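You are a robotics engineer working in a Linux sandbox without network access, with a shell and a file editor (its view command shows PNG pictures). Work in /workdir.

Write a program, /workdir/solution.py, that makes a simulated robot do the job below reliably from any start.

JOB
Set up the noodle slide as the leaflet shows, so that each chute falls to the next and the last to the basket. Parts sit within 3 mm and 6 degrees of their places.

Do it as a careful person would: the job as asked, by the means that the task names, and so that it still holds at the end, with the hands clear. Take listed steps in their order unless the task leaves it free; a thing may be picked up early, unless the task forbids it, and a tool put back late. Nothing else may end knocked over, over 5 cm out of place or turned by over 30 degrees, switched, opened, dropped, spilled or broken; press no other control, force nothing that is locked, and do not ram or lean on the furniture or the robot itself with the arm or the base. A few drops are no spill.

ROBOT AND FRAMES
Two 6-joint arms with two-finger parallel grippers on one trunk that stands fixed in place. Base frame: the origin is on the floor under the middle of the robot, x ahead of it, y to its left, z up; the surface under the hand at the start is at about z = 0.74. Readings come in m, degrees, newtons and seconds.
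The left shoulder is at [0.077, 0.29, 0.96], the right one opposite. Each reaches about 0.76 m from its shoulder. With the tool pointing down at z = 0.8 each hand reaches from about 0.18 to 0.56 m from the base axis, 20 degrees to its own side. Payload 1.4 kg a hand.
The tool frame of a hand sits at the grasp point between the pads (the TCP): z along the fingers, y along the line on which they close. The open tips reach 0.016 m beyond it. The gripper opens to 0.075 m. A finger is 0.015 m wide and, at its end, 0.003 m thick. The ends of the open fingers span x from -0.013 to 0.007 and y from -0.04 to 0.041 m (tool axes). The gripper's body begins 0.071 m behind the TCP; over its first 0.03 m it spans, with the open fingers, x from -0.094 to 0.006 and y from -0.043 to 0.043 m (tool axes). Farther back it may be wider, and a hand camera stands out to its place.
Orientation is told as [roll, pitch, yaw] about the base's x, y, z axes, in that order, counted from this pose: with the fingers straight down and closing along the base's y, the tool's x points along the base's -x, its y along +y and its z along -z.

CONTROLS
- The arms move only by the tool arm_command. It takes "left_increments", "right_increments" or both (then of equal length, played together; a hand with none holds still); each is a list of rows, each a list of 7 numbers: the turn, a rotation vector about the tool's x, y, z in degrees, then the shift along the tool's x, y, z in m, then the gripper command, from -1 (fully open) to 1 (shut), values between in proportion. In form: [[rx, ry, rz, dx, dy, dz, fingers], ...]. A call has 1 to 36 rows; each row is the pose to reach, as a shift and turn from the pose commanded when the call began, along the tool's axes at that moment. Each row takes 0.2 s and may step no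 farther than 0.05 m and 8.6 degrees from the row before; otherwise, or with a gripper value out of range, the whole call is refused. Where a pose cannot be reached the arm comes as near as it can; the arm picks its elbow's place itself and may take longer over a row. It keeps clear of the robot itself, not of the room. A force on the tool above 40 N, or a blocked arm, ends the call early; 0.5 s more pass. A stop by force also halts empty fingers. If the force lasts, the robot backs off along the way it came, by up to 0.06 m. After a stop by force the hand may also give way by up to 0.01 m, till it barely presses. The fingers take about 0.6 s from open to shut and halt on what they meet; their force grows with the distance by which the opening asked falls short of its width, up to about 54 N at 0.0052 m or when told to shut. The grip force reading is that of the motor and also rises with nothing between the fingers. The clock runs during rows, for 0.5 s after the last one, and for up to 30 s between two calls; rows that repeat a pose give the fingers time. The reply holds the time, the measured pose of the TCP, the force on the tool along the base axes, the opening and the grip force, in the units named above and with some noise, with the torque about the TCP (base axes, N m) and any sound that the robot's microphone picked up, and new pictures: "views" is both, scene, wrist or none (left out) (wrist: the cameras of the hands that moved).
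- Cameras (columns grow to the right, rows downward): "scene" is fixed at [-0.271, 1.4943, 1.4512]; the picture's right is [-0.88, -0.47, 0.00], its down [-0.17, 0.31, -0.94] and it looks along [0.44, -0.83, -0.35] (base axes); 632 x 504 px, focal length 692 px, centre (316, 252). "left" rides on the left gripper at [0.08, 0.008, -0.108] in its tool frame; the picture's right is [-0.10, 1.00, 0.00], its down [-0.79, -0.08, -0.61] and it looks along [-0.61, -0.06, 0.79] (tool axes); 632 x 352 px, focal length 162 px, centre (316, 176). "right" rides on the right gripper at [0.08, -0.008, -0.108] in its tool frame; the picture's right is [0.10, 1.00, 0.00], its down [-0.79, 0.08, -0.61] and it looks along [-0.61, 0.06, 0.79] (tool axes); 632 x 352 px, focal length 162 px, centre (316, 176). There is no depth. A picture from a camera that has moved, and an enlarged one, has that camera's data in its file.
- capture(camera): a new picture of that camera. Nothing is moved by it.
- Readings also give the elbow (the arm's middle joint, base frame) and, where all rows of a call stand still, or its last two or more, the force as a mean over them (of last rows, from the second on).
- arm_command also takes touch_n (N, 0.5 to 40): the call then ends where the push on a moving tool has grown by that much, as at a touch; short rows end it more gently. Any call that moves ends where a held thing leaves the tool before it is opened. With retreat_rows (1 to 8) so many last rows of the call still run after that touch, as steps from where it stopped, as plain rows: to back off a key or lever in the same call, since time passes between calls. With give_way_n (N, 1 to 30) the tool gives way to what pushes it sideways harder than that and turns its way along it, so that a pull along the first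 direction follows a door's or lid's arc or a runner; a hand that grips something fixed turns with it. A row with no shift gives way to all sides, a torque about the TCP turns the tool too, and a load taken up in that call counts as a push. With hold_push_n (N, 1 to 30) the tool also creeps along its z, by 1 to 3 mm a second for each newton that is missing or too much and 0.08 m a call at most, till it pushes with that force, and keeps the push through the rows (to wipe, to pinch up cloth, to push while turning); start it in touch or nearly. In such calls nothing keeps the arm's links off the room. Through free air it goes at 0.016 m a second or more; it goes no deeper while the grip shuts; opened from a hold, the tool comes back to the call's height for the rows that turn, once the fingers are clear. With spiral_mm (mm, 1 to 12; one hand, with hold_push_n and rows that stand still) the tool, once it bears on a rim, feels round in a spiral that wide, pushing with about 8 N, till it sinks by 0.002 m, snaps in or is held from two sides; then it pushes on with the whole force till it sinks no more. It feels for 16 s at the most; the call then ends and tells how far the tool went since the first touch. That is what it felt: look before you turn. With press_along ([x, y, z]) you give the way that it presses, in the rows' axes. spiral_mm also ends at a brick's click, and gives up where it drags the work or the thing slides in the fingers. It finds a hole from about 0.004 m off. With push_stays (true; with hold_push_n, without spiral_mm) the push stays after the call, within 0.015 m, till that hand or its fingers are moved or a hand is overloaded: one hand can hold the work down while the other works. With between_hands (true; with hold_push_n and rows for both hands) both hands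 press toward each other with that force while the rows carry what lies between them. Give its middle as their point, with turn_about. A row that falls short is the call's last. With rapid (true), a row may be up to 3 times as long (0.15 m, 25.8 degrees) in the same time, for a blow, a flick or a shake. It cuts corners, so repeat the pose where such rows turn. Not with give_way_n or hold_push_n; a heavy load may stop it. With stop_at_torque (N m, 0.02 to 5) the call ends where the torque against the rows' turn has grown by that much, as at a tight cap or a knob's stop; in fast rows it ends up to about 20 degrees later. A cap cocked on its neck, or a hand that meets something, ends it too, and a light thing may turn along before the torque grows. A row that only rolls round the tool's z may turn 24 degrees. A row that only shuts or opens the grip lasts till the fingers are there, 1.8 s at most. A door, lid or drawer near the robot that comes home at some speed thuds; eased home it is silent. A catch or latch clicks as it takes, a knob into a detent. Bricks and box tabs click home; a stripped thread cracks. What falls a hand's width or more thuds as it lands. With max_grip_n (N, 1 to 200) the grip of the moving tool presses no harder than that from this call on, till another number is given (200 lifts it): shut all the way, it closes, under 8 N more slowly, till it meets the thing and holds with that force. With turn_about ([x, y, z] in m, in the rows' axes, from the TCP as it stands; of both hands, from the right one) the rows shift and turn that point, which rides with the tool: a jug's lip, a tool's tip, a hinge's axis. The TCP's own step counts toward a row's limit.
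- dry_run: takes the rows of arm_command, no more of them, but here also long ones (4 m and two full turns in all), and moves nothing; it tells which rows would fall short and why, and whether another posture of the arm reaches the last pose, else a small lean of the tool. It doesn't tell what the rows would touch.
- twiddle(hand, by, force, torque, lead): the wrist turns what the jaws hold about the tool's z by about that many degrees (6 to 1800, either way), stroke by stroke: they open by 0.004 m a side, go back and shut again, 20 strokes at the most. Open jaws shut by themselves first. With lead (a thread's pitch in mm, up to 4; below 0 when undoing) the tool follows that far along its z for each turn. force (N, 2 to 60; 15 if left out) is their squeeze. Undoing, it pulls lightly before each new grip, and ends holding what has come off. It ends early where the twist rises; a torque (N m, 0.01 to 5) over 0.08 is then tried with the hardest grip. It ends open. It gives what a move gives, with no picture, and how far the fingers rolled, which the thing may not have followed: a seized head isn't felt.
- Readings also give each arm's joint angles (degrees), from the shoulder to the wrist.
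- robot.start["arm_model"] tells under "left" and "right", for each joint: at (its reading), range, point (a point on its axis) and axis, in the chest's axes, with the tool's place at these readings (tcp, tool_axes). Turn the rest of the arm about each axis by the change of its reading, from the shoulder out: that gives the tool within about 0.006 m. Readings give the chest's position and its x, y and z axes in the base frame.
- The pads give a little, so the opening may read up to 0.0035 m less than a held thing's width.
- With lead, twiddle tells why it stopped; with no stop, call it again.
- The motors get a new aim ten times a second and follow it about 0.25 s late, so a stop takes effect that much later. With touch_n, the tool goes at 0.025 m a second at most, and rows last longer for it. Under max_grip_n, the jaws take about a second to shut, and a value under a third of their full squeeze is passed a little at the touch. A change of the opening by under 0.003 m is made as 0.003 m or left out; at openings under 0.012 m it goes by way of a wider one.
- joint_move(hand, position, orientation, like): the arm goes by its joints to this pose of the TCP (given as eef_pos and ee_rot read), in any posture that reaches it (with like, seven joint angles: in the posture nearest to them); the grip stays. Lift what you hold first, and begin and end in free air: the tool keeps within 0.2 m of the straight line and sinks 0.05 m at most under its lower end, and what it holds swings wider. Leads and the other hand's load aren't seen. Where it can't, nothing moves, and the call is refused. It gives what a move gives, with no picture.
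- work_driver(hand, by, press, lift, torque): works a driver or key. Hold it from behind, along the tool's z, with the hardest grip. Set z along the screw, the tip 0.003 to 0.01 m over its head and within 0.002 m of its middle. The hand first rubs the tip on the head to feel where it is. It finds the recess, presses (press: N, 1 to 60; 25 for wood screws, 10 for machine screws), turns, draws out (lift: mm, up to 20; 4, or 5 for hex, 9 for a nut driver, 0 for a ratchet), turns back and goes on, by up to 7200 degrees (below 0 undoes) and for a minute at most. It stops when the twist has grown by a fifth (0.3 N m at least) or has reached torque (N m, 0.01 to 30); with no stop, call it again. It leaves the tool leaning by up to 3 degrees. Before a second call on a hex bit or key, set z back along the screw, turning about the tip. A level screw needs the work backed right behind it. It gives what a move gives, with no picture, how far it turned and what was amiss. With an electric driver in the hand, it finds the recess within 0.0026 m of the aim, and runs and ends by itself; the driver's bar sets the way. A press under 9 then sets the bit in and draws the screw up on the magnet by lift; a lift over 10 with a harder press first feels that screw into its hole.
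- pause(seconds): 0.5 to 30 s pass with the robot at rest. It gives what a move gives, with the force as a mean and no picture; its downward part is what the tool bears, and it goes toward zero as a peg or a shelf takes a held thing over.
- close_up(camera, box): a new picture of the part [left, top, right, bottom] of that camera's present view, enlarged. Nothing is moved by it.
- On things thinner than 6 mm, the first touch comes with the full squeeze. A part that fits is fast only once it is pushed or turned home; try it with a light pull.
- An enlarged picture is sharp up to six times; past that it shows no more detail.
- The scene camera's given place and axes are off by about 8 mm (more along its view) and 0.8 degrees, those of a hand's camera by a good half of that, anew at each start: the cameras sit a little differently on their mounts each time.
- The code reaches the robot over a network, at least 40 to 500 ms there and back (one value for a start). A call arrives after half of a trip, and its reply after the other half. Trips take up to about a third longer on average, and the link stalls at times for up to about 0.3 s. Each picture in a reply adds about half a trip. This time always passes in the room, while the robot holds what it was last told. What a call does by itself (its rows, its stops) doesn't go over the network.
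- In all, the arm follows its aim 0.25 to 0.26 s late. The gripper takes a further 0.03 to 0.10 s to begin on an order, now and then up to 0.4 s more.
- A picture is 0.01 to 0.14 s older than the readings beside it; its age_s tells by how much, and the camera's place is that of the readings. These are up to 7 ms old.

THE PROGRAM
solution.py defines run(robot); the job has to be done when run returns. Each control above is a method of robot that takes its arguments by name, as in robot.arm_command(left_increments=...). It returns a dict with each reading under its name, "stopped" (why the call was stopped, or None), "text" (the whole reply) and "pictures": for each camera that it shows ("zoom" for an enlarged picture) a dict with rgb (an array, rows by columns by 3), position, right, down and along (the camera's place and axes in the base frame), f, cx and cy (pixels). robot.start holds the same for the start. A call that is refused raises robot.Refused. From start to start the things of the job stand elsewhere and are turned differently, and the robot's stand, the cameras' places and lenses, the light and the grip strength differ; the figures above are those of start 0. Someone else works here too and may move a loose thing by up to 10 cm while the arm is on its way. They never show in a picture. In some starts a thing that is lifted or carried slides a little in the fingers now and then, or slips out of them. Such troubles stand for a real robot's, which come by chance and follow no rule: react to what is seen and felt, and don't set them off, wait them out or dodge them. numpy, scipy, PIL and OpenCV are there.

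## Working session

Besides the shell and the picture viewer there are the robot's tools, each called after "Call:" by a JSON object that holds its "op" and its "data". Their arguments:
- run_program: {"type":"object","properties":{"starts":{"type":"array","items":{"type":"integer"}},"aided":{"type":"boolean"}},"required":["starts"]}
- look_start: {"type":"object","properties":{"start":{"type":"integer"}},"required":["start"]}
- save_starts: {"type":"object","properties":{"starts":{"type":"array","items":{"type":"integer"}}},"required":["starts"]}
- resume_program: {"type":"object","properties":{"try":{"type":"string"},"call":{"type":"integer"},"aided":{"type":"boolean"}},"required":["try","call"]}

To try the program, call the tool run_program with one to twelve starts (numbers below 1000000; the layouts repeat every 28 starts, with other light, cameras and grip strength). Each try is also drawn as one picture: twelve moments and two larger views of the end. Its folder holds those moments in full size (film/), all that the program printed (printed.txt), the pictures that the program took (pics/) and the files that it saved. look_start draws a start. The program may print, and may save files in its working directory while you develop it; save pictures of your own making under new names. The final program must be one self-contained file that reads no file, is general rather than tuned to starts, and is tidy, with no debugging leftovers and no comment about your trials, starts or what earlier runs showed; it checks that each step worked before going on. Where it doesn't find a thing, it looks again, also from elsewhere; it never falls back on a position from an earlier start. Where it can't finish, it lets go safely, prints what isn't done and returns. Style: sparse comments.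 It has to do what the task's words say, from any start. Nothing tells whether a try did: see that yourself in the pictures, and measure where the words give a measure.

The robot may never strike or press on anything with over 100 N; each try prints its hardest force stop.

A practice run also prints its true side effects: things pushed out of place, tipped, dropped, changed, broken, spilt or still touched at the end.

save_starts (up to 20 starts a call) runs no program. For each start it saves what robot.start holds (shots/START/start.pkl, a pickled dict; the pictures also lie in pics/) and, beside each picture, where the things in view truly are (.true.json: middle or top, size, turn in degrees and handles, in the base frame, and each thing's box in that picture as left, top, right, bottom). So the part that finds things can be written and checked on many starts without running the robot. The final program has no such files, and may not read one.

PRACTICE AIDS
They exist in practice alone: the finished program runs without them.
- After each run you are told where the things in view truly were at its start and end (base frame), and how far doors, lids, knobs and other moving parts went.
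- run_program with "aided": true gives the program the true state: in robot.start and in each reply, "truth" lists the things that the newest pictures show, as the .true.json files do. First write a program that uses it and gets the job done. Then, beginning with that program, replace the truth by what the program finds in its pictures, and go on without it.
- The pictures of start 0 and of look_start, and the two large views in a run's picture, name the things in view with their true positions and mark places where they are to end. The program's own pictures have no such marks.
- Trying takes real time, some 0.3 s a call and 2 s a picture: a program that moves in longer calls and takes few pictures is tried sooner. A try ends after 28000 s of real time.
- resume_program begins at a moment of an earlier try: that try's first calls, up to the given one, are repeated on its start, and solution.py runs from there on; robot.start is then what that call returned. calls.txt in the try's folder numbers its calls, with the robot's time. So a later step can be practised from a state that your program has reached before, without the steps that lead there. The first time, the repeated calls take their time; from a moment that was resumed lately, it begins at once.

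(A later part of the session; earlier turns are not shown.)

```bash
cd /workdir && wc -l src/*.py && cat mk.sh sm lg
```

```text
   144 src/arm.py
    39 src/colour.py
    54 src/dev.py
   327 src/fit.py
   538 src/job.py
   155 src/kin.py
   221 src/parts.py
   130 src/plan.py
   163 src/seek.py
   118 src/shape.py
    91 src/xa.py
  1980 total
#!/bin/sh
# mk.sh [final] : builds solution.py
cd /workdir/src
ALL="kin shape colour fit parts arm seek plan job"
if [ "$1" = final ]; then for n in $ALL; do cat $n.py; done | grep -v '#DBG' > ../solution.py
else for n in ${*:-$ALL} dev; do cat $n.py; done > ../solution.py; fi
#!/bin/bash
# sm RUN : setbacks of each start
for d in /workdir/runs/$1_start*; do echo "== ${d##*start} $(tail -1 $d/log.txt | cut -d']' -f1)] $(grep -E 'SETBACK|GONE|LAG|Error' $d/log.txt | sed -E 's/^\[([0-9]+) p[0-9]+ [0-9]+s\] +(SETBACK )?(the )?/\1 /' | cut -c1-50 | head -14 | tr '\n' ';')"; done
#!/bin/bash
# lg RUN:START from to [regex] : log lines by call number
d=runs/${1/:/_start}
awk -v a=$2 -v b=$3 '{n=substr($1,2)+0; if(n>=a&&n<=b)print}' /workdir/$d/log.txt | grep -v 'stops so far' | grep -E "${4:-.}" | sed -E 's/^\[([0-9]+) p[0-9]+ [0-9]+s\] +/\1 /; s/ +/ /g; s/\[ /[/g; s/ \]/]/g' | cut -c1-${W:-150} | head -${N:-45}
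```

```bash
cd /workdir && cat src/job.py
```

```text
# ----------------------------------------------------------------------- the job

PATIENCE = 40
OVERVIEW = [140, 0, 492, 196]
VANTAGES = (0.34, 0.06), (0.47, 0.15), (0.34, 0.26), (0.5, 0.33), (0.34, 0.42), (0.47, 0.51)
GLANCES = (-0.08, 0.08, 0.92, -70, 5), (-0.12, 0, 0.92, 20, 10), (-0.14, 0.03, 0.89, -20, 45), (-0.03, 0.03, 0.9, -10, 30)


def misfit(T, seat):
    """Shift and turn from the seat to T, in the room's axes."""
    return np.r_[T[:3, 3] - seat[:3, 3], rotvec(T[:3, :3] @ seat[:3, :3].T)]


def displaced(T, d):
    return pose(rot(d[3:]) @ T[:3, :3], T[:3, 3] + d[:3])


class Descent:
    """Takes the load straight down to its seat, a function that tells where that is by what is known now."""
    ERRORS = grid(*[np.linspace(-0.003, 0.003, 13)] * 2, [0])

    def __init__(self, arm, seat, entry, slack):
        self.arm, self.seat, self.entry, self.slack = arm, seat, entry, slack
        self.bias, self.aim, self.entered, self.height, self.runs = np.zeros(6), np.zeros(3), np.zeros(3), 0.0, 0
        self.odds = np.exp(-0.5 * (norm(self.ERRORS) / 0.0009) ** 2)

    def miss(self):
        return misfit(self.arm.held.place(), moved(self.seat(), self.aim))

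    def aligned(self, leave):
        return norm(self.miss()[:2]) < leave * self.slack and norm(self.miss()[3:]) < leave * rad(3)

    def move(self, *heights, rest=4):
        tools = [displaced(moved(self.seat(), self.aim + h * EZ), self.bias) @ inv(self.arm.held.T) for h in heights]
        if norm(offset(self.arm.fk(self.arm.solve(tools[-1])) @ self.arm.hand.T @ self.arm.fingers.T, tools[-1])[:3]) > 0.003:
            raise Setback('the place is out of reach')
        self.height = heights[-1]
        self.arm.straight(*tools, pace=0.006, rest=rest)

    def line_up(self, look):
        """Ends just above the rim. The joints stick, so each correction takes a fresh run-up."""
        for n in range(24):
            height, leave = self.entry + (0.0045 if self.runs else 0.01), 0.35 + 0.02 * n
            self.move(height + 0.014, height)
            self.runs += 1
            say('  rehearse', 1000 * height, mmdeg(self.miss()), self.aligned(leave), self.arm.force)  #DBG
            if look and self.runs > 1 and self.aligned(leave + 0.3):
                look()
                look = None
            error = self.miss() - np.r_[height * EZ, 0, 0, 0]
            if norm(error[:3]) > 0.012:
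                raise Setback('the hand does not come to the place')
            if self.runs > 1 and self.aligned(leave) and self.miss()[2] > self.entry + 0.0005:
                while self.aligned(leave + 0.15) and self.miss()[2] > self.entry + 0.002 and self.height > self.entry - 0.004:
                    self.move(self.height - 0.003, rest=3)
                    say('  creep', 1000 * self.height, mmdeg(self.miss()), self.arm.force)  #DBG
                if self.aligned(leave + 0.15):
                    return
            self.bias -= error * max(1 / self.runs, 0.35, min(norm(error[:2]) / 0.004, 0.8))

    def press(self, push):
        """Goes down till home or held up."""
        lag, self.entered = self.miss()[2] - self.height, self.miss()[:3] * (EX + EY) + self.aim
        while self.miss()[2] > 0.0005 and self.miss()[2] - self.height < lag + push:
            lag = min(lag, self.miss()[2] - self.height)
            self.move(self.height - 0.003, rest=2)
            say('  step', 1000 * self.height, mmdeg(self.miss()), self.arm.force)  #DBG
            if self.miss()[2] > self.entry - 0.003 and norm(self.miss()[:2]) > self.slack + 0.001:
                break

    def back_off(self):
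        """After coming down on the rim: aims at where the opening is now likeliest to be."""
        say('  BLOCKED', 1000 * self.entered[:2])  #DBG
        self.move(self.entry + 0.015)
        self.odds *= 1 - 0.85 * self.chance(self.entered)
        self.aim = self.ERRORS[(self.chance(self.ERRORS[:, None]) @ self.odds).argmax()]

    def chance(self, d):
        """Of going in when this far off, for each error that the measurement may have."""
        return ramp(norm(d + self.ERRORS), 1.4 * self.slack, 0.3 * self.slack)


class Job:
    def __init__(self, robot):
        self.belief, self.rng = Belief(), np.random.default_rng(0)
        self.arms = [Arm(robot, side, self.belief) for side in ('left', 'right')]
        camera = Body(camera_of(robot.start['pictures']['scene']))
        self.scene = Eye(robot, 'scene', self.belief.add(camera, spread([0.008, 0.008, 0.015], 0.8)))
        self.base, self.slots = Part(BASE, np.eye(4)), leaflet_steps()
        self.things, self.shunned, self.surveys, self.stop, self.origin = [], [], 0, None, None
        self.stale, self.fresh, self.lost, self.checked, self.tries = True, False, False, False, 0

    def solids(self, without=None):
        return FURNITURE + [block for thing in self.things if thing is not without for block in thing.solids()]

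    def fitted(self):
        return [slot.part for slot in self.slots if slot.part]

    def loose(self):
        return [thing for thing in self.things if thing.kind in STOCK and thing.parent is None]

    def support(self, slot):
        return slot.on.part if slot.on else self.base

    def seat(self, slot):
        """Where the slot is now; the way round is taken from the base, for its support may have gone in turned."""
        T, home = self.support(slot).place(), self.base.place() @ (slot.on.home if slot.on else np.eye(4))
        turned_back = T @ self.support(slot).kind.turns
        return turned_back[norm(offset(home, turned_back)[:, 3:]).argmin()] @ slot.T

    def go(self, arm, goal):
        for other in self.arms:
            if other is not arm and np.abs(other.q - other.parking).max() > rad(8):
                self.travel(other, other.parking)
        self.travel(arm, goal)

    def travel(self, arm, goal):
        for margin in 0.022, 0.014, 0.007:
            path = route(arm, goal, max(arm.width, arm.opening), self.solids(arm.held), margin, self.rng)
            if path is not None:
                say('  go', arm.side, len(path), margin, where(arm.fk(goal)))  #DBG
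                return arm.follow(*path[:, None])
        raise Setback('no clear way')

    def vantage(self, arm, p, heading, lean):
        """Takes the camera to look from about there; False if that cannot be done."""
        q = arm.ik(pose(hand_axes(rad(heading), rad(lean + np.arange(0, 45, 3))), np.add(p, np.outer([0, 0.04, 0.08], EZ))[:, None]))
        q = q[arm.margin(q) > rad(6)]
        q = q[gaps(arm, q, OPEN, self.solids()) > 0.025] if len(q) else q
        if len(q):
            arm.opening = OPEN
            self.go(arm, q[0])
        return len(q) > 0

    def scene_view(self, points):
        self.belief.loosen(self.scene.camera, spread(0.0003, 0.02))
        screen = [b for a in self.arms for b in (a.hand, a.fingers, Body(np.eye(4), CAMERA_HOUSING, a.hand))]
        return View(self.scene.picture(self.scene.whole.box_round(points)), self.scene.camera, self.scene.whole.grey, screen)

    def look(self, views, sought, reaches):
        self.belief.fit(views, self.things, sought, reaches)
        snap(self, views, sought)  #DBG

    # ---- getting the bearings

    def find_base(self, view):
        blue = likeness(view.smooth, view.grey)[..., BLUE] > 0.6
        labels, count = ndimage.label(ndimage.binary_opening(blue, np.ones((3, 3))))
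        before, tries = self.belief.save(), []
        for label in 1 + np.argsort(-np.bincount(labels.ravel())[1:])[:2]:
            points = view.on_level(np.argwhere(labels == label)[:, ::-1], TABLE + 0.015)
            middle, _, angle = cv2.minAreaRect(points[:, :2].astype(np.float32))
            for turn in range(4):
                self.base.T = upright((*middle, TABLE), rad(angle + 90 * turn))
                self.belief.add(self.base, spread([0.03, 0.03, 0.0002], [0.03, 0.03, 8]))
                self.belief.fit([view], [self.base] + self.fitted(), [self.base], (60, 30, 12, 4))
                tries.append((self.base.match * (self.base.seen > 150), self.belief.save()))
                self.belief.restore(before)
        match, best = max(tries + [(0, before)], key=lambda t: t[0])
        say('base', [round(t[0], 2) for t in tries])  #DBG
        self.belief.restore(best if match > 0.7 else before)
        return match > 0.7

    def calibrate(self):
        """Learns the errors of joints and cameras by looking at the base from several sides."""
        for arm in self.arms:
            for x, y in (0.33, 0.1), (0.3, 0), (0.38, 0.2):
                self.vantage(arm, (x, y * arm.sign, 1.01), -20 * arm.sign, 15)
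                if self.things or self.find_base(arm.view(box=[105, 0, 527, 234])):
                    break
            else:
                raise Setback('the base is not to be seen')
            self.things = [self.base]
            self.look([arm.view(self.base.corners(0.03))], [self.base], (60, 30, 12, 4))
            x, y = self.base.T[:2, 3]
            for dx, dy, z, heading, lean in GLANCES:
                if self.vantage(arm, (x + dx, y + dy * arm.sign, z), heading * arm.sign, lean):
                    self.look([arm.view(self.base.corners(0.02))], [self.base], (40, 16, 6, 3))
            view = arm.view(apply(arm.tool, CORNERS * (0.01, 0.05, 0.02)))
            view.screen = []
            self.belief.fit([view], [arm.fingers], [arm.fingers], (24, 10, 4))
            say('calibrated', arm.side, self.base.match, arm.fingers.match, deg(arm.joints.error), where(self.base.T))  #DBG
            self.vantage(arm, (0.34, 0.06 * arm.sign, 1.01), 0, 15)

    def check_base(self):
        for arm in self.arms:
            self.travel(arm, arm.parking)
        before = self.belief.save()
        self.belief.loosen(self.base, spread([0.002, 0.002, 0], [0, 0, 0.5]))
        self.look([self.scene_view(self.base.corners(0.05))], [self.base], (60, 24, 10, 4))
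        say('scene', self.base.match, self.base.seen, where(self.base.T))  #DBG
        if self.base.match < 0.6:
            self.belief.restore(before)
            self.find_base(self.scene_view(self.base.corners(0.12)))
        self.lost = False

    def look_round(self, vantages):
        """Views from above, each with a camera of its own that stays where it was."""
        self.check_base()
        views = []
        for arm in self.arms:
            for x, y in vantages + self.rng.uniform(-0.03, 0.03, (len(vantages), 2)) * (self.surveys > 0):
                if self.vantage(arm, (x, y * arm.sign, 1.01), 0, 15):
                    views.append(arm.view(box=OVERVIEW))
                    self.look(views[-1:], [self.base], (16, 8, 3))
                    views[-1].camera = self.belief.freeze(arm.eye.camera)
                    views[-1].screen = [Body(inv(arm.eye.camera.T), b.shape, views[-1].camera) for b in (arm.hand, arm.fingers)]
            self.travel(arm, arm.parking)
        self.forget(*self.loose())
        self.review(views + [self.scene_view(np.r_[self.base.corners(0.08), self.base.corners() + 0.26 * EZ])])
        self.belief.drop(*[view.camera for view in views])
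        return views

    def survey(self):
        """Finds the trays, the leaflet and all parts that are not in place."""
        survey = Survey(self.look_round(VANTAGES), (0.2, -0.75), (0.85, 0.8))
        self.things = [thing for thing in self.things if thing.kind not in FIXTURES]
        for kind in FIXTURES + (CHUTE, POST, CUP, BASKET, PUMP, SPOUT, DISH, RISER):
            missing = STOCK.get(kind, 1) - sum(thing.kind is kind for thing in self.things)
            find(survey, self.things, kind, missing, 0.6 if self.surveys % 2 == 0 else 0.5)
        self.surveys, self.stale, self.fresh = self.surveys + 1, False, True

    def forget(self, *parts):
        self.belief.drop(*parts)
        self.things = [thing for thing in self.things if thing not in parts]

    def lose(self, arm):
        self.forget(arm.held)
        arm.held, self.stale = None, True

    def seated(self, slot, part):
        """Whether the part has gone home; if so, it is from now on taken to ride on its support."""
        homes = self.seat(slot) @ part.kind.turns
        home = homes[norm(offset(homes, part.place())[:, 3:]).argmin()]
        d = offset(home, part.place())
        say('  seated?', slot.name, mmdeg(d), part.match, part.seen, true_of(part, self.base))  #DBG
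        if norm(d[:2]) > 0.005 or d[2] > 0.0028 or norm(d[3:5]) > rad(4.5) or abs(d[5]) > rad(8) and not part.kind.round:
            return False
        self.belief.hang(part, self.support(slot))
        part.home = inv(part.parent.place()) @ home
        return True

    def rest(self, *parts):
        """Parts that have gone home keep within the play of their places."""
        for part in parts:
            part.T = nudge(part.home, np.clip(offset(part.home, part.T), -part.kind.play, part.kind.play))
            self.belief.add(part, np.diag(0.6 * part.kind.play) ** 2)

    def take_stock(self, slot, views):
        """Looks for a part in or on a slot; False if there is none."""
        seat, part = self.seat(slot), Part(slot.kind, np.eye(4))
        doubt = level_doubt(seat, [0.001, 0.001, 0.002], [1.5, 1.5, 2])
        settle(views, self.things, part, moved(seat, np.outer([0, 0.5, 1], slot.kind.entry * EZ)), doubt, (16, 8, 4))
        say('  stock', slot.name, part.match, part.seen)  #DBG
        if part.match < 0.5 or part.seen < 40:
            return False
        self.things.append(self.belief.add(part, doubt))
        self.look(views, [part] + self.support(slot).chain(), (5, 3))
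        if self.seated(slot, part):
            self.rest(part)
            slot.part = part
        return True

    def review(self, views):
        """Goes through the slots, from the bottom up, to see which are filled."""
        for part in self.fitted():
            self.belief.loosen(part, spread([0.0005, 0.0005, 0.001], 1))
        self.look(views, [self.base] + self.fitted(), (10, 6, 3))
        for slot in self.slots:
            if slot.part and (slot.on and not slot.on.part or slot.part.seen > 60 and slot.part.match < 0.35 or not self.seated(slot, slot.part)):
                say('GONE', slot.name, slot.part.match, slot.part.seen)  #DBG
                self.forget(slot.part)
                slot.part, self.stale = None, True
        self.rest(*self.fitted())
        for slot in self.slots:
            if not slot.part and self.support(slot):
                self.take_stock(slot, views)

    # ---- handling

    def inspect(self, arm, part):
        """Measures a part from above, and sees whether its neighbours are still where they were."""
        centre = apply(part.T, part.shape.middle)
        way = unit((centre - arm.root) * (1, 1, 0))
        above = np.r_[centre[:2], max(part.corners()[:, 2].max() + 0.07, TABLE + 0.14)]
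        if not any(self.vantage(arm, above - back * way + rise * EZ, deg(math.atan2(way[1], way[0])), 0)
                   for back, rise in ((0.02, 0), (0.08, 0), (0.05, 0.1), (0.15, 0.05), (0.22, 0.1))):
            self.stale = True
            raise Setback('the %s cannot be looked at' % part.kind.name)
        before, view = part.T, arm.view(part.corners(0.02))
        turns = upright((0, 0, 0), rad([0, 30, -30] if len(part.kind.turns) == 4 else [0]))
        doubt = level_doubt(before, [0.005, 0.005, 0.0012], [1, 1, 6]) + spread(0, [0, 0, 8])
        settle([view], self.things, part, before @ turns, doubt, (40, 20, 8, 4))
        say('  inspect', part.match, part.seen, mmdeg(offset(before, part.T)), where(part.T), true_of(part, self.base))  #DBG
        if part.match < 0.5:
            snap(self, [view], [part])  #DBG
            part.T, self.stale = before, True
            raise Setback('the %s is not where it was' % part.kind.name)
        self.belief.add(part, doubt)
        self.look([view], [part], (6, 3))
        near = [other for other in self.loose() if other is not part and norm((other.T - part.T)[:2, 3]) < 0.17]
        if near and not self.fresh:
            view = arm.view(np.concatenate([other.corners(0.01) for other in near]))
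            for other in near:
                copy = settle([view], [t for t in self.things if t is not other], Part(other.kind, other.T), [other.T],
                              level_doubt(other.T, [0.004, 0.004, 0.001], [1, 1, 5]), (16, 8, 4))
                say('  near', other.kind.name, copy.match, copy.seen)  #DBG
                if copy.seen > 50 and copy.match < 0.35:
                    self.stale = True
                    raise Setback('the %s has been moved' % other.kind.name)

    def pick(self, arm, part, g):
        kind = part.kind
        arm.opening = kind.openings[g]
        self.go(arm, arm.solve(part.T @ kind.grasps[g] @ shift(z=-BACK)))
        before, view, saved = part.T, arm.view(part.corners(0.015)), self.belief.save()
        self.belief.loosen(part, level_doubt(part.T, [0.0015, 0.0015, 0.0005], 0.3))
        self.look([view], [part], (24, 10, 4))
        change, tool = offset(before, part.T), part.T @ kind.grasps[g]
        say('  close', part.match, part.seen, mmdeg(change), where(part.T), true_of(part, self.base))  #DBG
        if part.match < 0.5:
            self.shunned.append((arm, before @ kind.grasps[g]))
            self.belief.restore(saved)
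            self.belief.drop(part)
            raise Setback('the %s is not seen clearly' % kind.name)
        if norm(change[:3]) > 0.007 or norm(change[3:]) > rad(5):
            return
        self.shunned.append((arm, tool))
        near = tool @ shift(z=-0.025)
        arm.straight(near, pace=0.012, rest=3)
        bias = -misfit(arm.tool, near)
        for _ in range(3):
            arm.straight(displaced(tool, bias), pace=0.006, rest=3)
            miss = misfit(arm.tool, tool)
            say('  reach', mmdeg(bias), mmdeg(miss))  #DBG
            if norm(miss[:3]) < 0.002:
                break
            bias -= 0.7 * miss
        arm.grip(0, kind.force)
        say('  width', 1000 * arm.width, 1000 * kind.widths[g])  #DBG
        if abs(arm.width - kind.widths[g]) > 0.005:
            arm.grip(kind.openings[g])
            self.belief.drop(part)
            raise Setback('the %s is not in the fingers' % kind.name)
        arm.held, arm.held_width, self.origin, self.fresh, self.tries = part, arm.width, part.T, False, 0
        self.belief.hang(part, arm.fingers)
        self.belief.loosen(part, felt_at(part.T, spread([0.0008, 0.002, 0.0005], [2, 0.7, 2])))
        before = part.T
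        self.look([arm.view(part.corners(0.005))], [part], (20, 10, 4))
        say('  gripped', part.match, mmdeg(offset(inv(before), inv(part.T))), sd(self.belief.doubt_of(part, arm.fingers)))  #DBG
        arm.straight(moved(displaced(tool, bias), (kind.entry + LIFT) * EZ), pace=0.008, rest=0)

    def check_hold(self, arm, view):
        """Finds the load anew if it has slid in the fingers."""
        part, tries = arm.held, []
        before, pixels = part.T, view.project(part.corners())
        slide = level_doubt(part.place(), [0.001, 0.001, 0.003], 0) + felt_at(part.T, spread([0.002, 0.0003, 0.002], [1, 5, 1]))
        for n, reach in enumerate([0, 24, 70] + [40] * 12):
            if n > 2:
                if max(t[1] for t in tries) > 0.75:
                    break
                part.step(self.rng.multivariate_normal(np.zeros(6), 2 * slide))
            if reach:
                cast_about([view], self.things, part, slide * (reach / 35) ** 2, reach)
            fit([view], self.things, [part], [part], slide / 4, (8, 4) if reach else (4, 3))
            slid = norm(view.project(part.corners()) - pixels).mean() / view.f * 0.13 > 0.001
            tries.append((part.detail - 0.05 * (reach > 0), part.match, slid, part.T))
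            part.T = before
        _, match, slid, after = max(tries, key=lambda t: t[0])
        say('  in hand', np.array([t[0] for t in tries[:3]]), len(tries), match, 'SLID' * int(slid), mmdeg(offset(inv(before), inv(after))))  #DBG
        if match < 0.3:
            snap(self, [view], [part])  #DBG
            if arm.width < 0.004:
                self.lose(arm)
            raise Setback('the %s is not to be seen in the fingers' % part.kind.name)
        part.T = after if slid else before
        self.belief.loosen(part, slide * (1 if slid else 0.01))

    def measure(self, arm, seat, supports, first=False):
        """Measures the load against its place, with the hand's camera and the scene's."""
        part = arm.held
        points = np.r_[part.corners(0.006), apply(seat, CORNERS * 0.025)]
        views = [arm.view(points), self.scene_view(points)] + ([arm.view(self.base.corners(0.01))] if first else [])
        self.belief.loosen(self.base, spread([0.0003, 0.0003, 0], [0, 0, 0.1]))
        self.check_hold(arm, views[0])
        saved = self.belief.save()
        self.look(views, [part] + supports, (24, 10, 5, 3) if first else (10, 5, 3))
        say('  measured', *['%.2f/%d' % (b.match, b.seen) for b in [part] + supports], sd(self.belief.doubt_of(part, supports[0])), true_of(part, self.base))  #DBG
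        if any(body.seen > 100 and body.match < 0.4 for body in supports):
            self.belief.restore(saved)
            self.stale = self.lost = True
            raise Setback('the place of the %s is not where it was' % part.kind.name)

    def shaken(self, arm, supports):
        self.belief.loosen(arm.hand, spread(0.001, 0.3))
        self.belief.loosen(self.base, spread([0.001, 0.001, 0], [0, 0, 0.3]))
        self.rest(*supports[:-1])

    def insert(self, arm, seat, supports):
        kind = arm.held.kind
        descent = Descent(arm, seat, kind.entry, kind.slack)
        self.measure(arm, seat(), supports, first=True)
        for _ in range(4):
            descent.line_up(lambda: self.measure(arm, seat(), supports))
            descent.press(0.006 if kind.pegged else 0.004)
            if 0.002 < descent.miss()[2] < kind.entry - 0.002:
                self.shaken(arm, supports)
                self.measure(arm, seat(), supports)
                say('  pressed', mmdeg(descent.miss()))  #DBG
            if descent.miss()[2] < kind.entry - 0.004:
                return
            descent.back_off()
            self.shaken(arm, supports)
        raise Setback('the %s does not go in' % kind.name)

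    def set_down(self, arm, spot):
        descent = Descent(arm, spot, 0.0045, 0.01)
        self.check_hold(arm, arm.view(arm.held.corners(0.006)))
        descent.line_up(None)
        descent.press(0.003)

    def put(self, arm, slot, aside=False):
        """Takes the load to its slot or its planned stop; failing that, to any free place."""
        part, kind = arm.held, arm.held.kind
        solids, openings = self.solids(part), np.minimum(arm.held_width + np.array([0.019, 0.011]), OPEN)
        lay_flat = apply(self.origin, part.shape.points)[:, 2].min() < TABLE + 0.008 and kind is not RISER
        choices = [lambda: [self.stop], lambda: [self.origin] * int(lay_flat),
                   lambda: spots(part, self.things, kind.rests[:kind is not RISER]), lambda: spots(part, self.things, kind.rests[1:])]
        for stops in (choice() for choice in choices[aside:]):
            if stops:
                seats = np.array([self.seat(slot) if stop is None else stop for stop in stops])[:, None] @ kind.turns
                tools = (seats @ inv(part.T)).reshape(-1, 4, 4)
                costs = np.array([rate(arm, tools, np.full(len(tools), o), kind.entry, solids) for o in openings]) + [[0], [2]]
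                costs += 0.3 * norm(np.nan_to_num(arm.ik(tools))[:, 4:])
                if np.isfinite(costs.min()):
                    break
        else:
            raise Setback('nowhere to put the %s' % kind.name)
        o, n, k = np.unravel_index(costs.argmin(), (2,) + seats.shape[:2])
        stop = stops[n]
        say('put', slot.name, 'slot' if stop is None else where(stop), costs.min())  #DBG

        def seat():
            return (self.seat(slot) if stop is None else stop) @ kind.turns[k]

        self.go(arm, arm.solve(moved(seat(), (kind.entry + LIFT) * EZ) @ inv(part.T)))
        if stop is None:
            self.insert(arm, seat, self.support(slot).chain())
        else:
            self.set_down(arm, seat)
        left_at = part.place()
        arm.grip(openings[o])
        arm.held = None
        self.belief.drop(part)
        part.parent, part.T = None, left_at if stop is None else seat()
        arm.straight(arm.tool @ shift(z=-BACK), pace=0.012)
        if stop is None:
            self.confirm(arm, slot, part)

    def confirm(self, arm, slot, part):
        points, supports = part.corners(0.02), self.support(slot).chain()
        views = [arm.view(points), self.scene_view(points)]
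        self.shaken(arm, supports)
        self.look(views, supports, (16, 8, 4))
        self.forget(part)
        if not self.take_stock(slot, views):
            self.things.append(part)
            self.stale = True
        self.shunned = []
        if not slot.part:
            raise Setback('the %s is not seated' % part.kind.name)

    def advance(self, slot):
        self.checked = False
        for arm in self.arms:
            if arm.held:
                self.tries += 1
                if self.lost and self.tries < 3:
                    return self.check_base()
                return self.put(arm, slot, aside=self.lost or self.tries > (8 if slot.kind is RISER else 3))
        if self.stale:
            return self.survey()
        parts = [part for part in self.loose() if part.kind is slot.kind]
        astray = [part for part in parts if level_at(part.corners(), [self.base]) > TABLE and part.corners()[:, 2].min() > TABLE + 0.004]
        cost, stage = plan(self.arms, self.things, astray or parts, self.seat(slot), self.shunned)
        if stage is None:
            self.stale = True
            raise Setback('no %s within reach' % slot.kind.name)
        part, arm, g, self.stop = stage
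        say('PICK' if part in self.belief.bodies else '  aim', self.slots.index(slot), slot.name, arm.side, cost, where(part.T), 'lean', deg(np.arccos(-0.9999 * (part.T @ part.kind.grasps[g])[2, 2])), 1000 * part.kind.widths[g], self.stop is not None and where(self.stop))  #DBG
        if part in self.belief.bodies:
            self.pick(arm, part, g)
        else:
            self.inspect(arm, part)

    def recover(self):
        for arm in self.arms:
            if arm.held and arm.width < arm.held_width - 0.005:
                self.lose(arm)
            if not arm.held and gaps(arm, arm.q[None], arm.width, self.solids())[0] < 0.01:
                arm.straight(arm.tool @ shift(z=-BACK), pace=0.012)

    def work(self):
        setbacks, troubled = 0, False
        while setbacks < PATIENCE:
            slot = next((slot for slot in self.slots if not slot.part), None)
            try:
                if troubled:
                    troubled = False
                    self.recover()
                elif not self.things:
                    self.calibrate()
                elif slot:
                    self.advance(slot)
                elif not self.checked:
                    self.look_round(VANTAGES[:3])
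                    self.checked = True
                else:
                    return
            except Setback as why:
                say('SETBACK', why)  #DBG
                setbacks, troubled = setbacks + 1, True
        self.let_go(slot)
        print('Not in place:', ', '.join(slot.name for slot in self.slots if not slot.part))

    def let_go(self, slot):
        for arm in sorted(self.arms, key=lambda arm: not arm.held) * 3:
            with contextlib.suppress(Setback):
                self.recover()
                if arm.held:
                    self.put(arm, slot, aside=True)
                self.travel(arm, arm.parking)


def run(robot):
    Job(robot).work()
```

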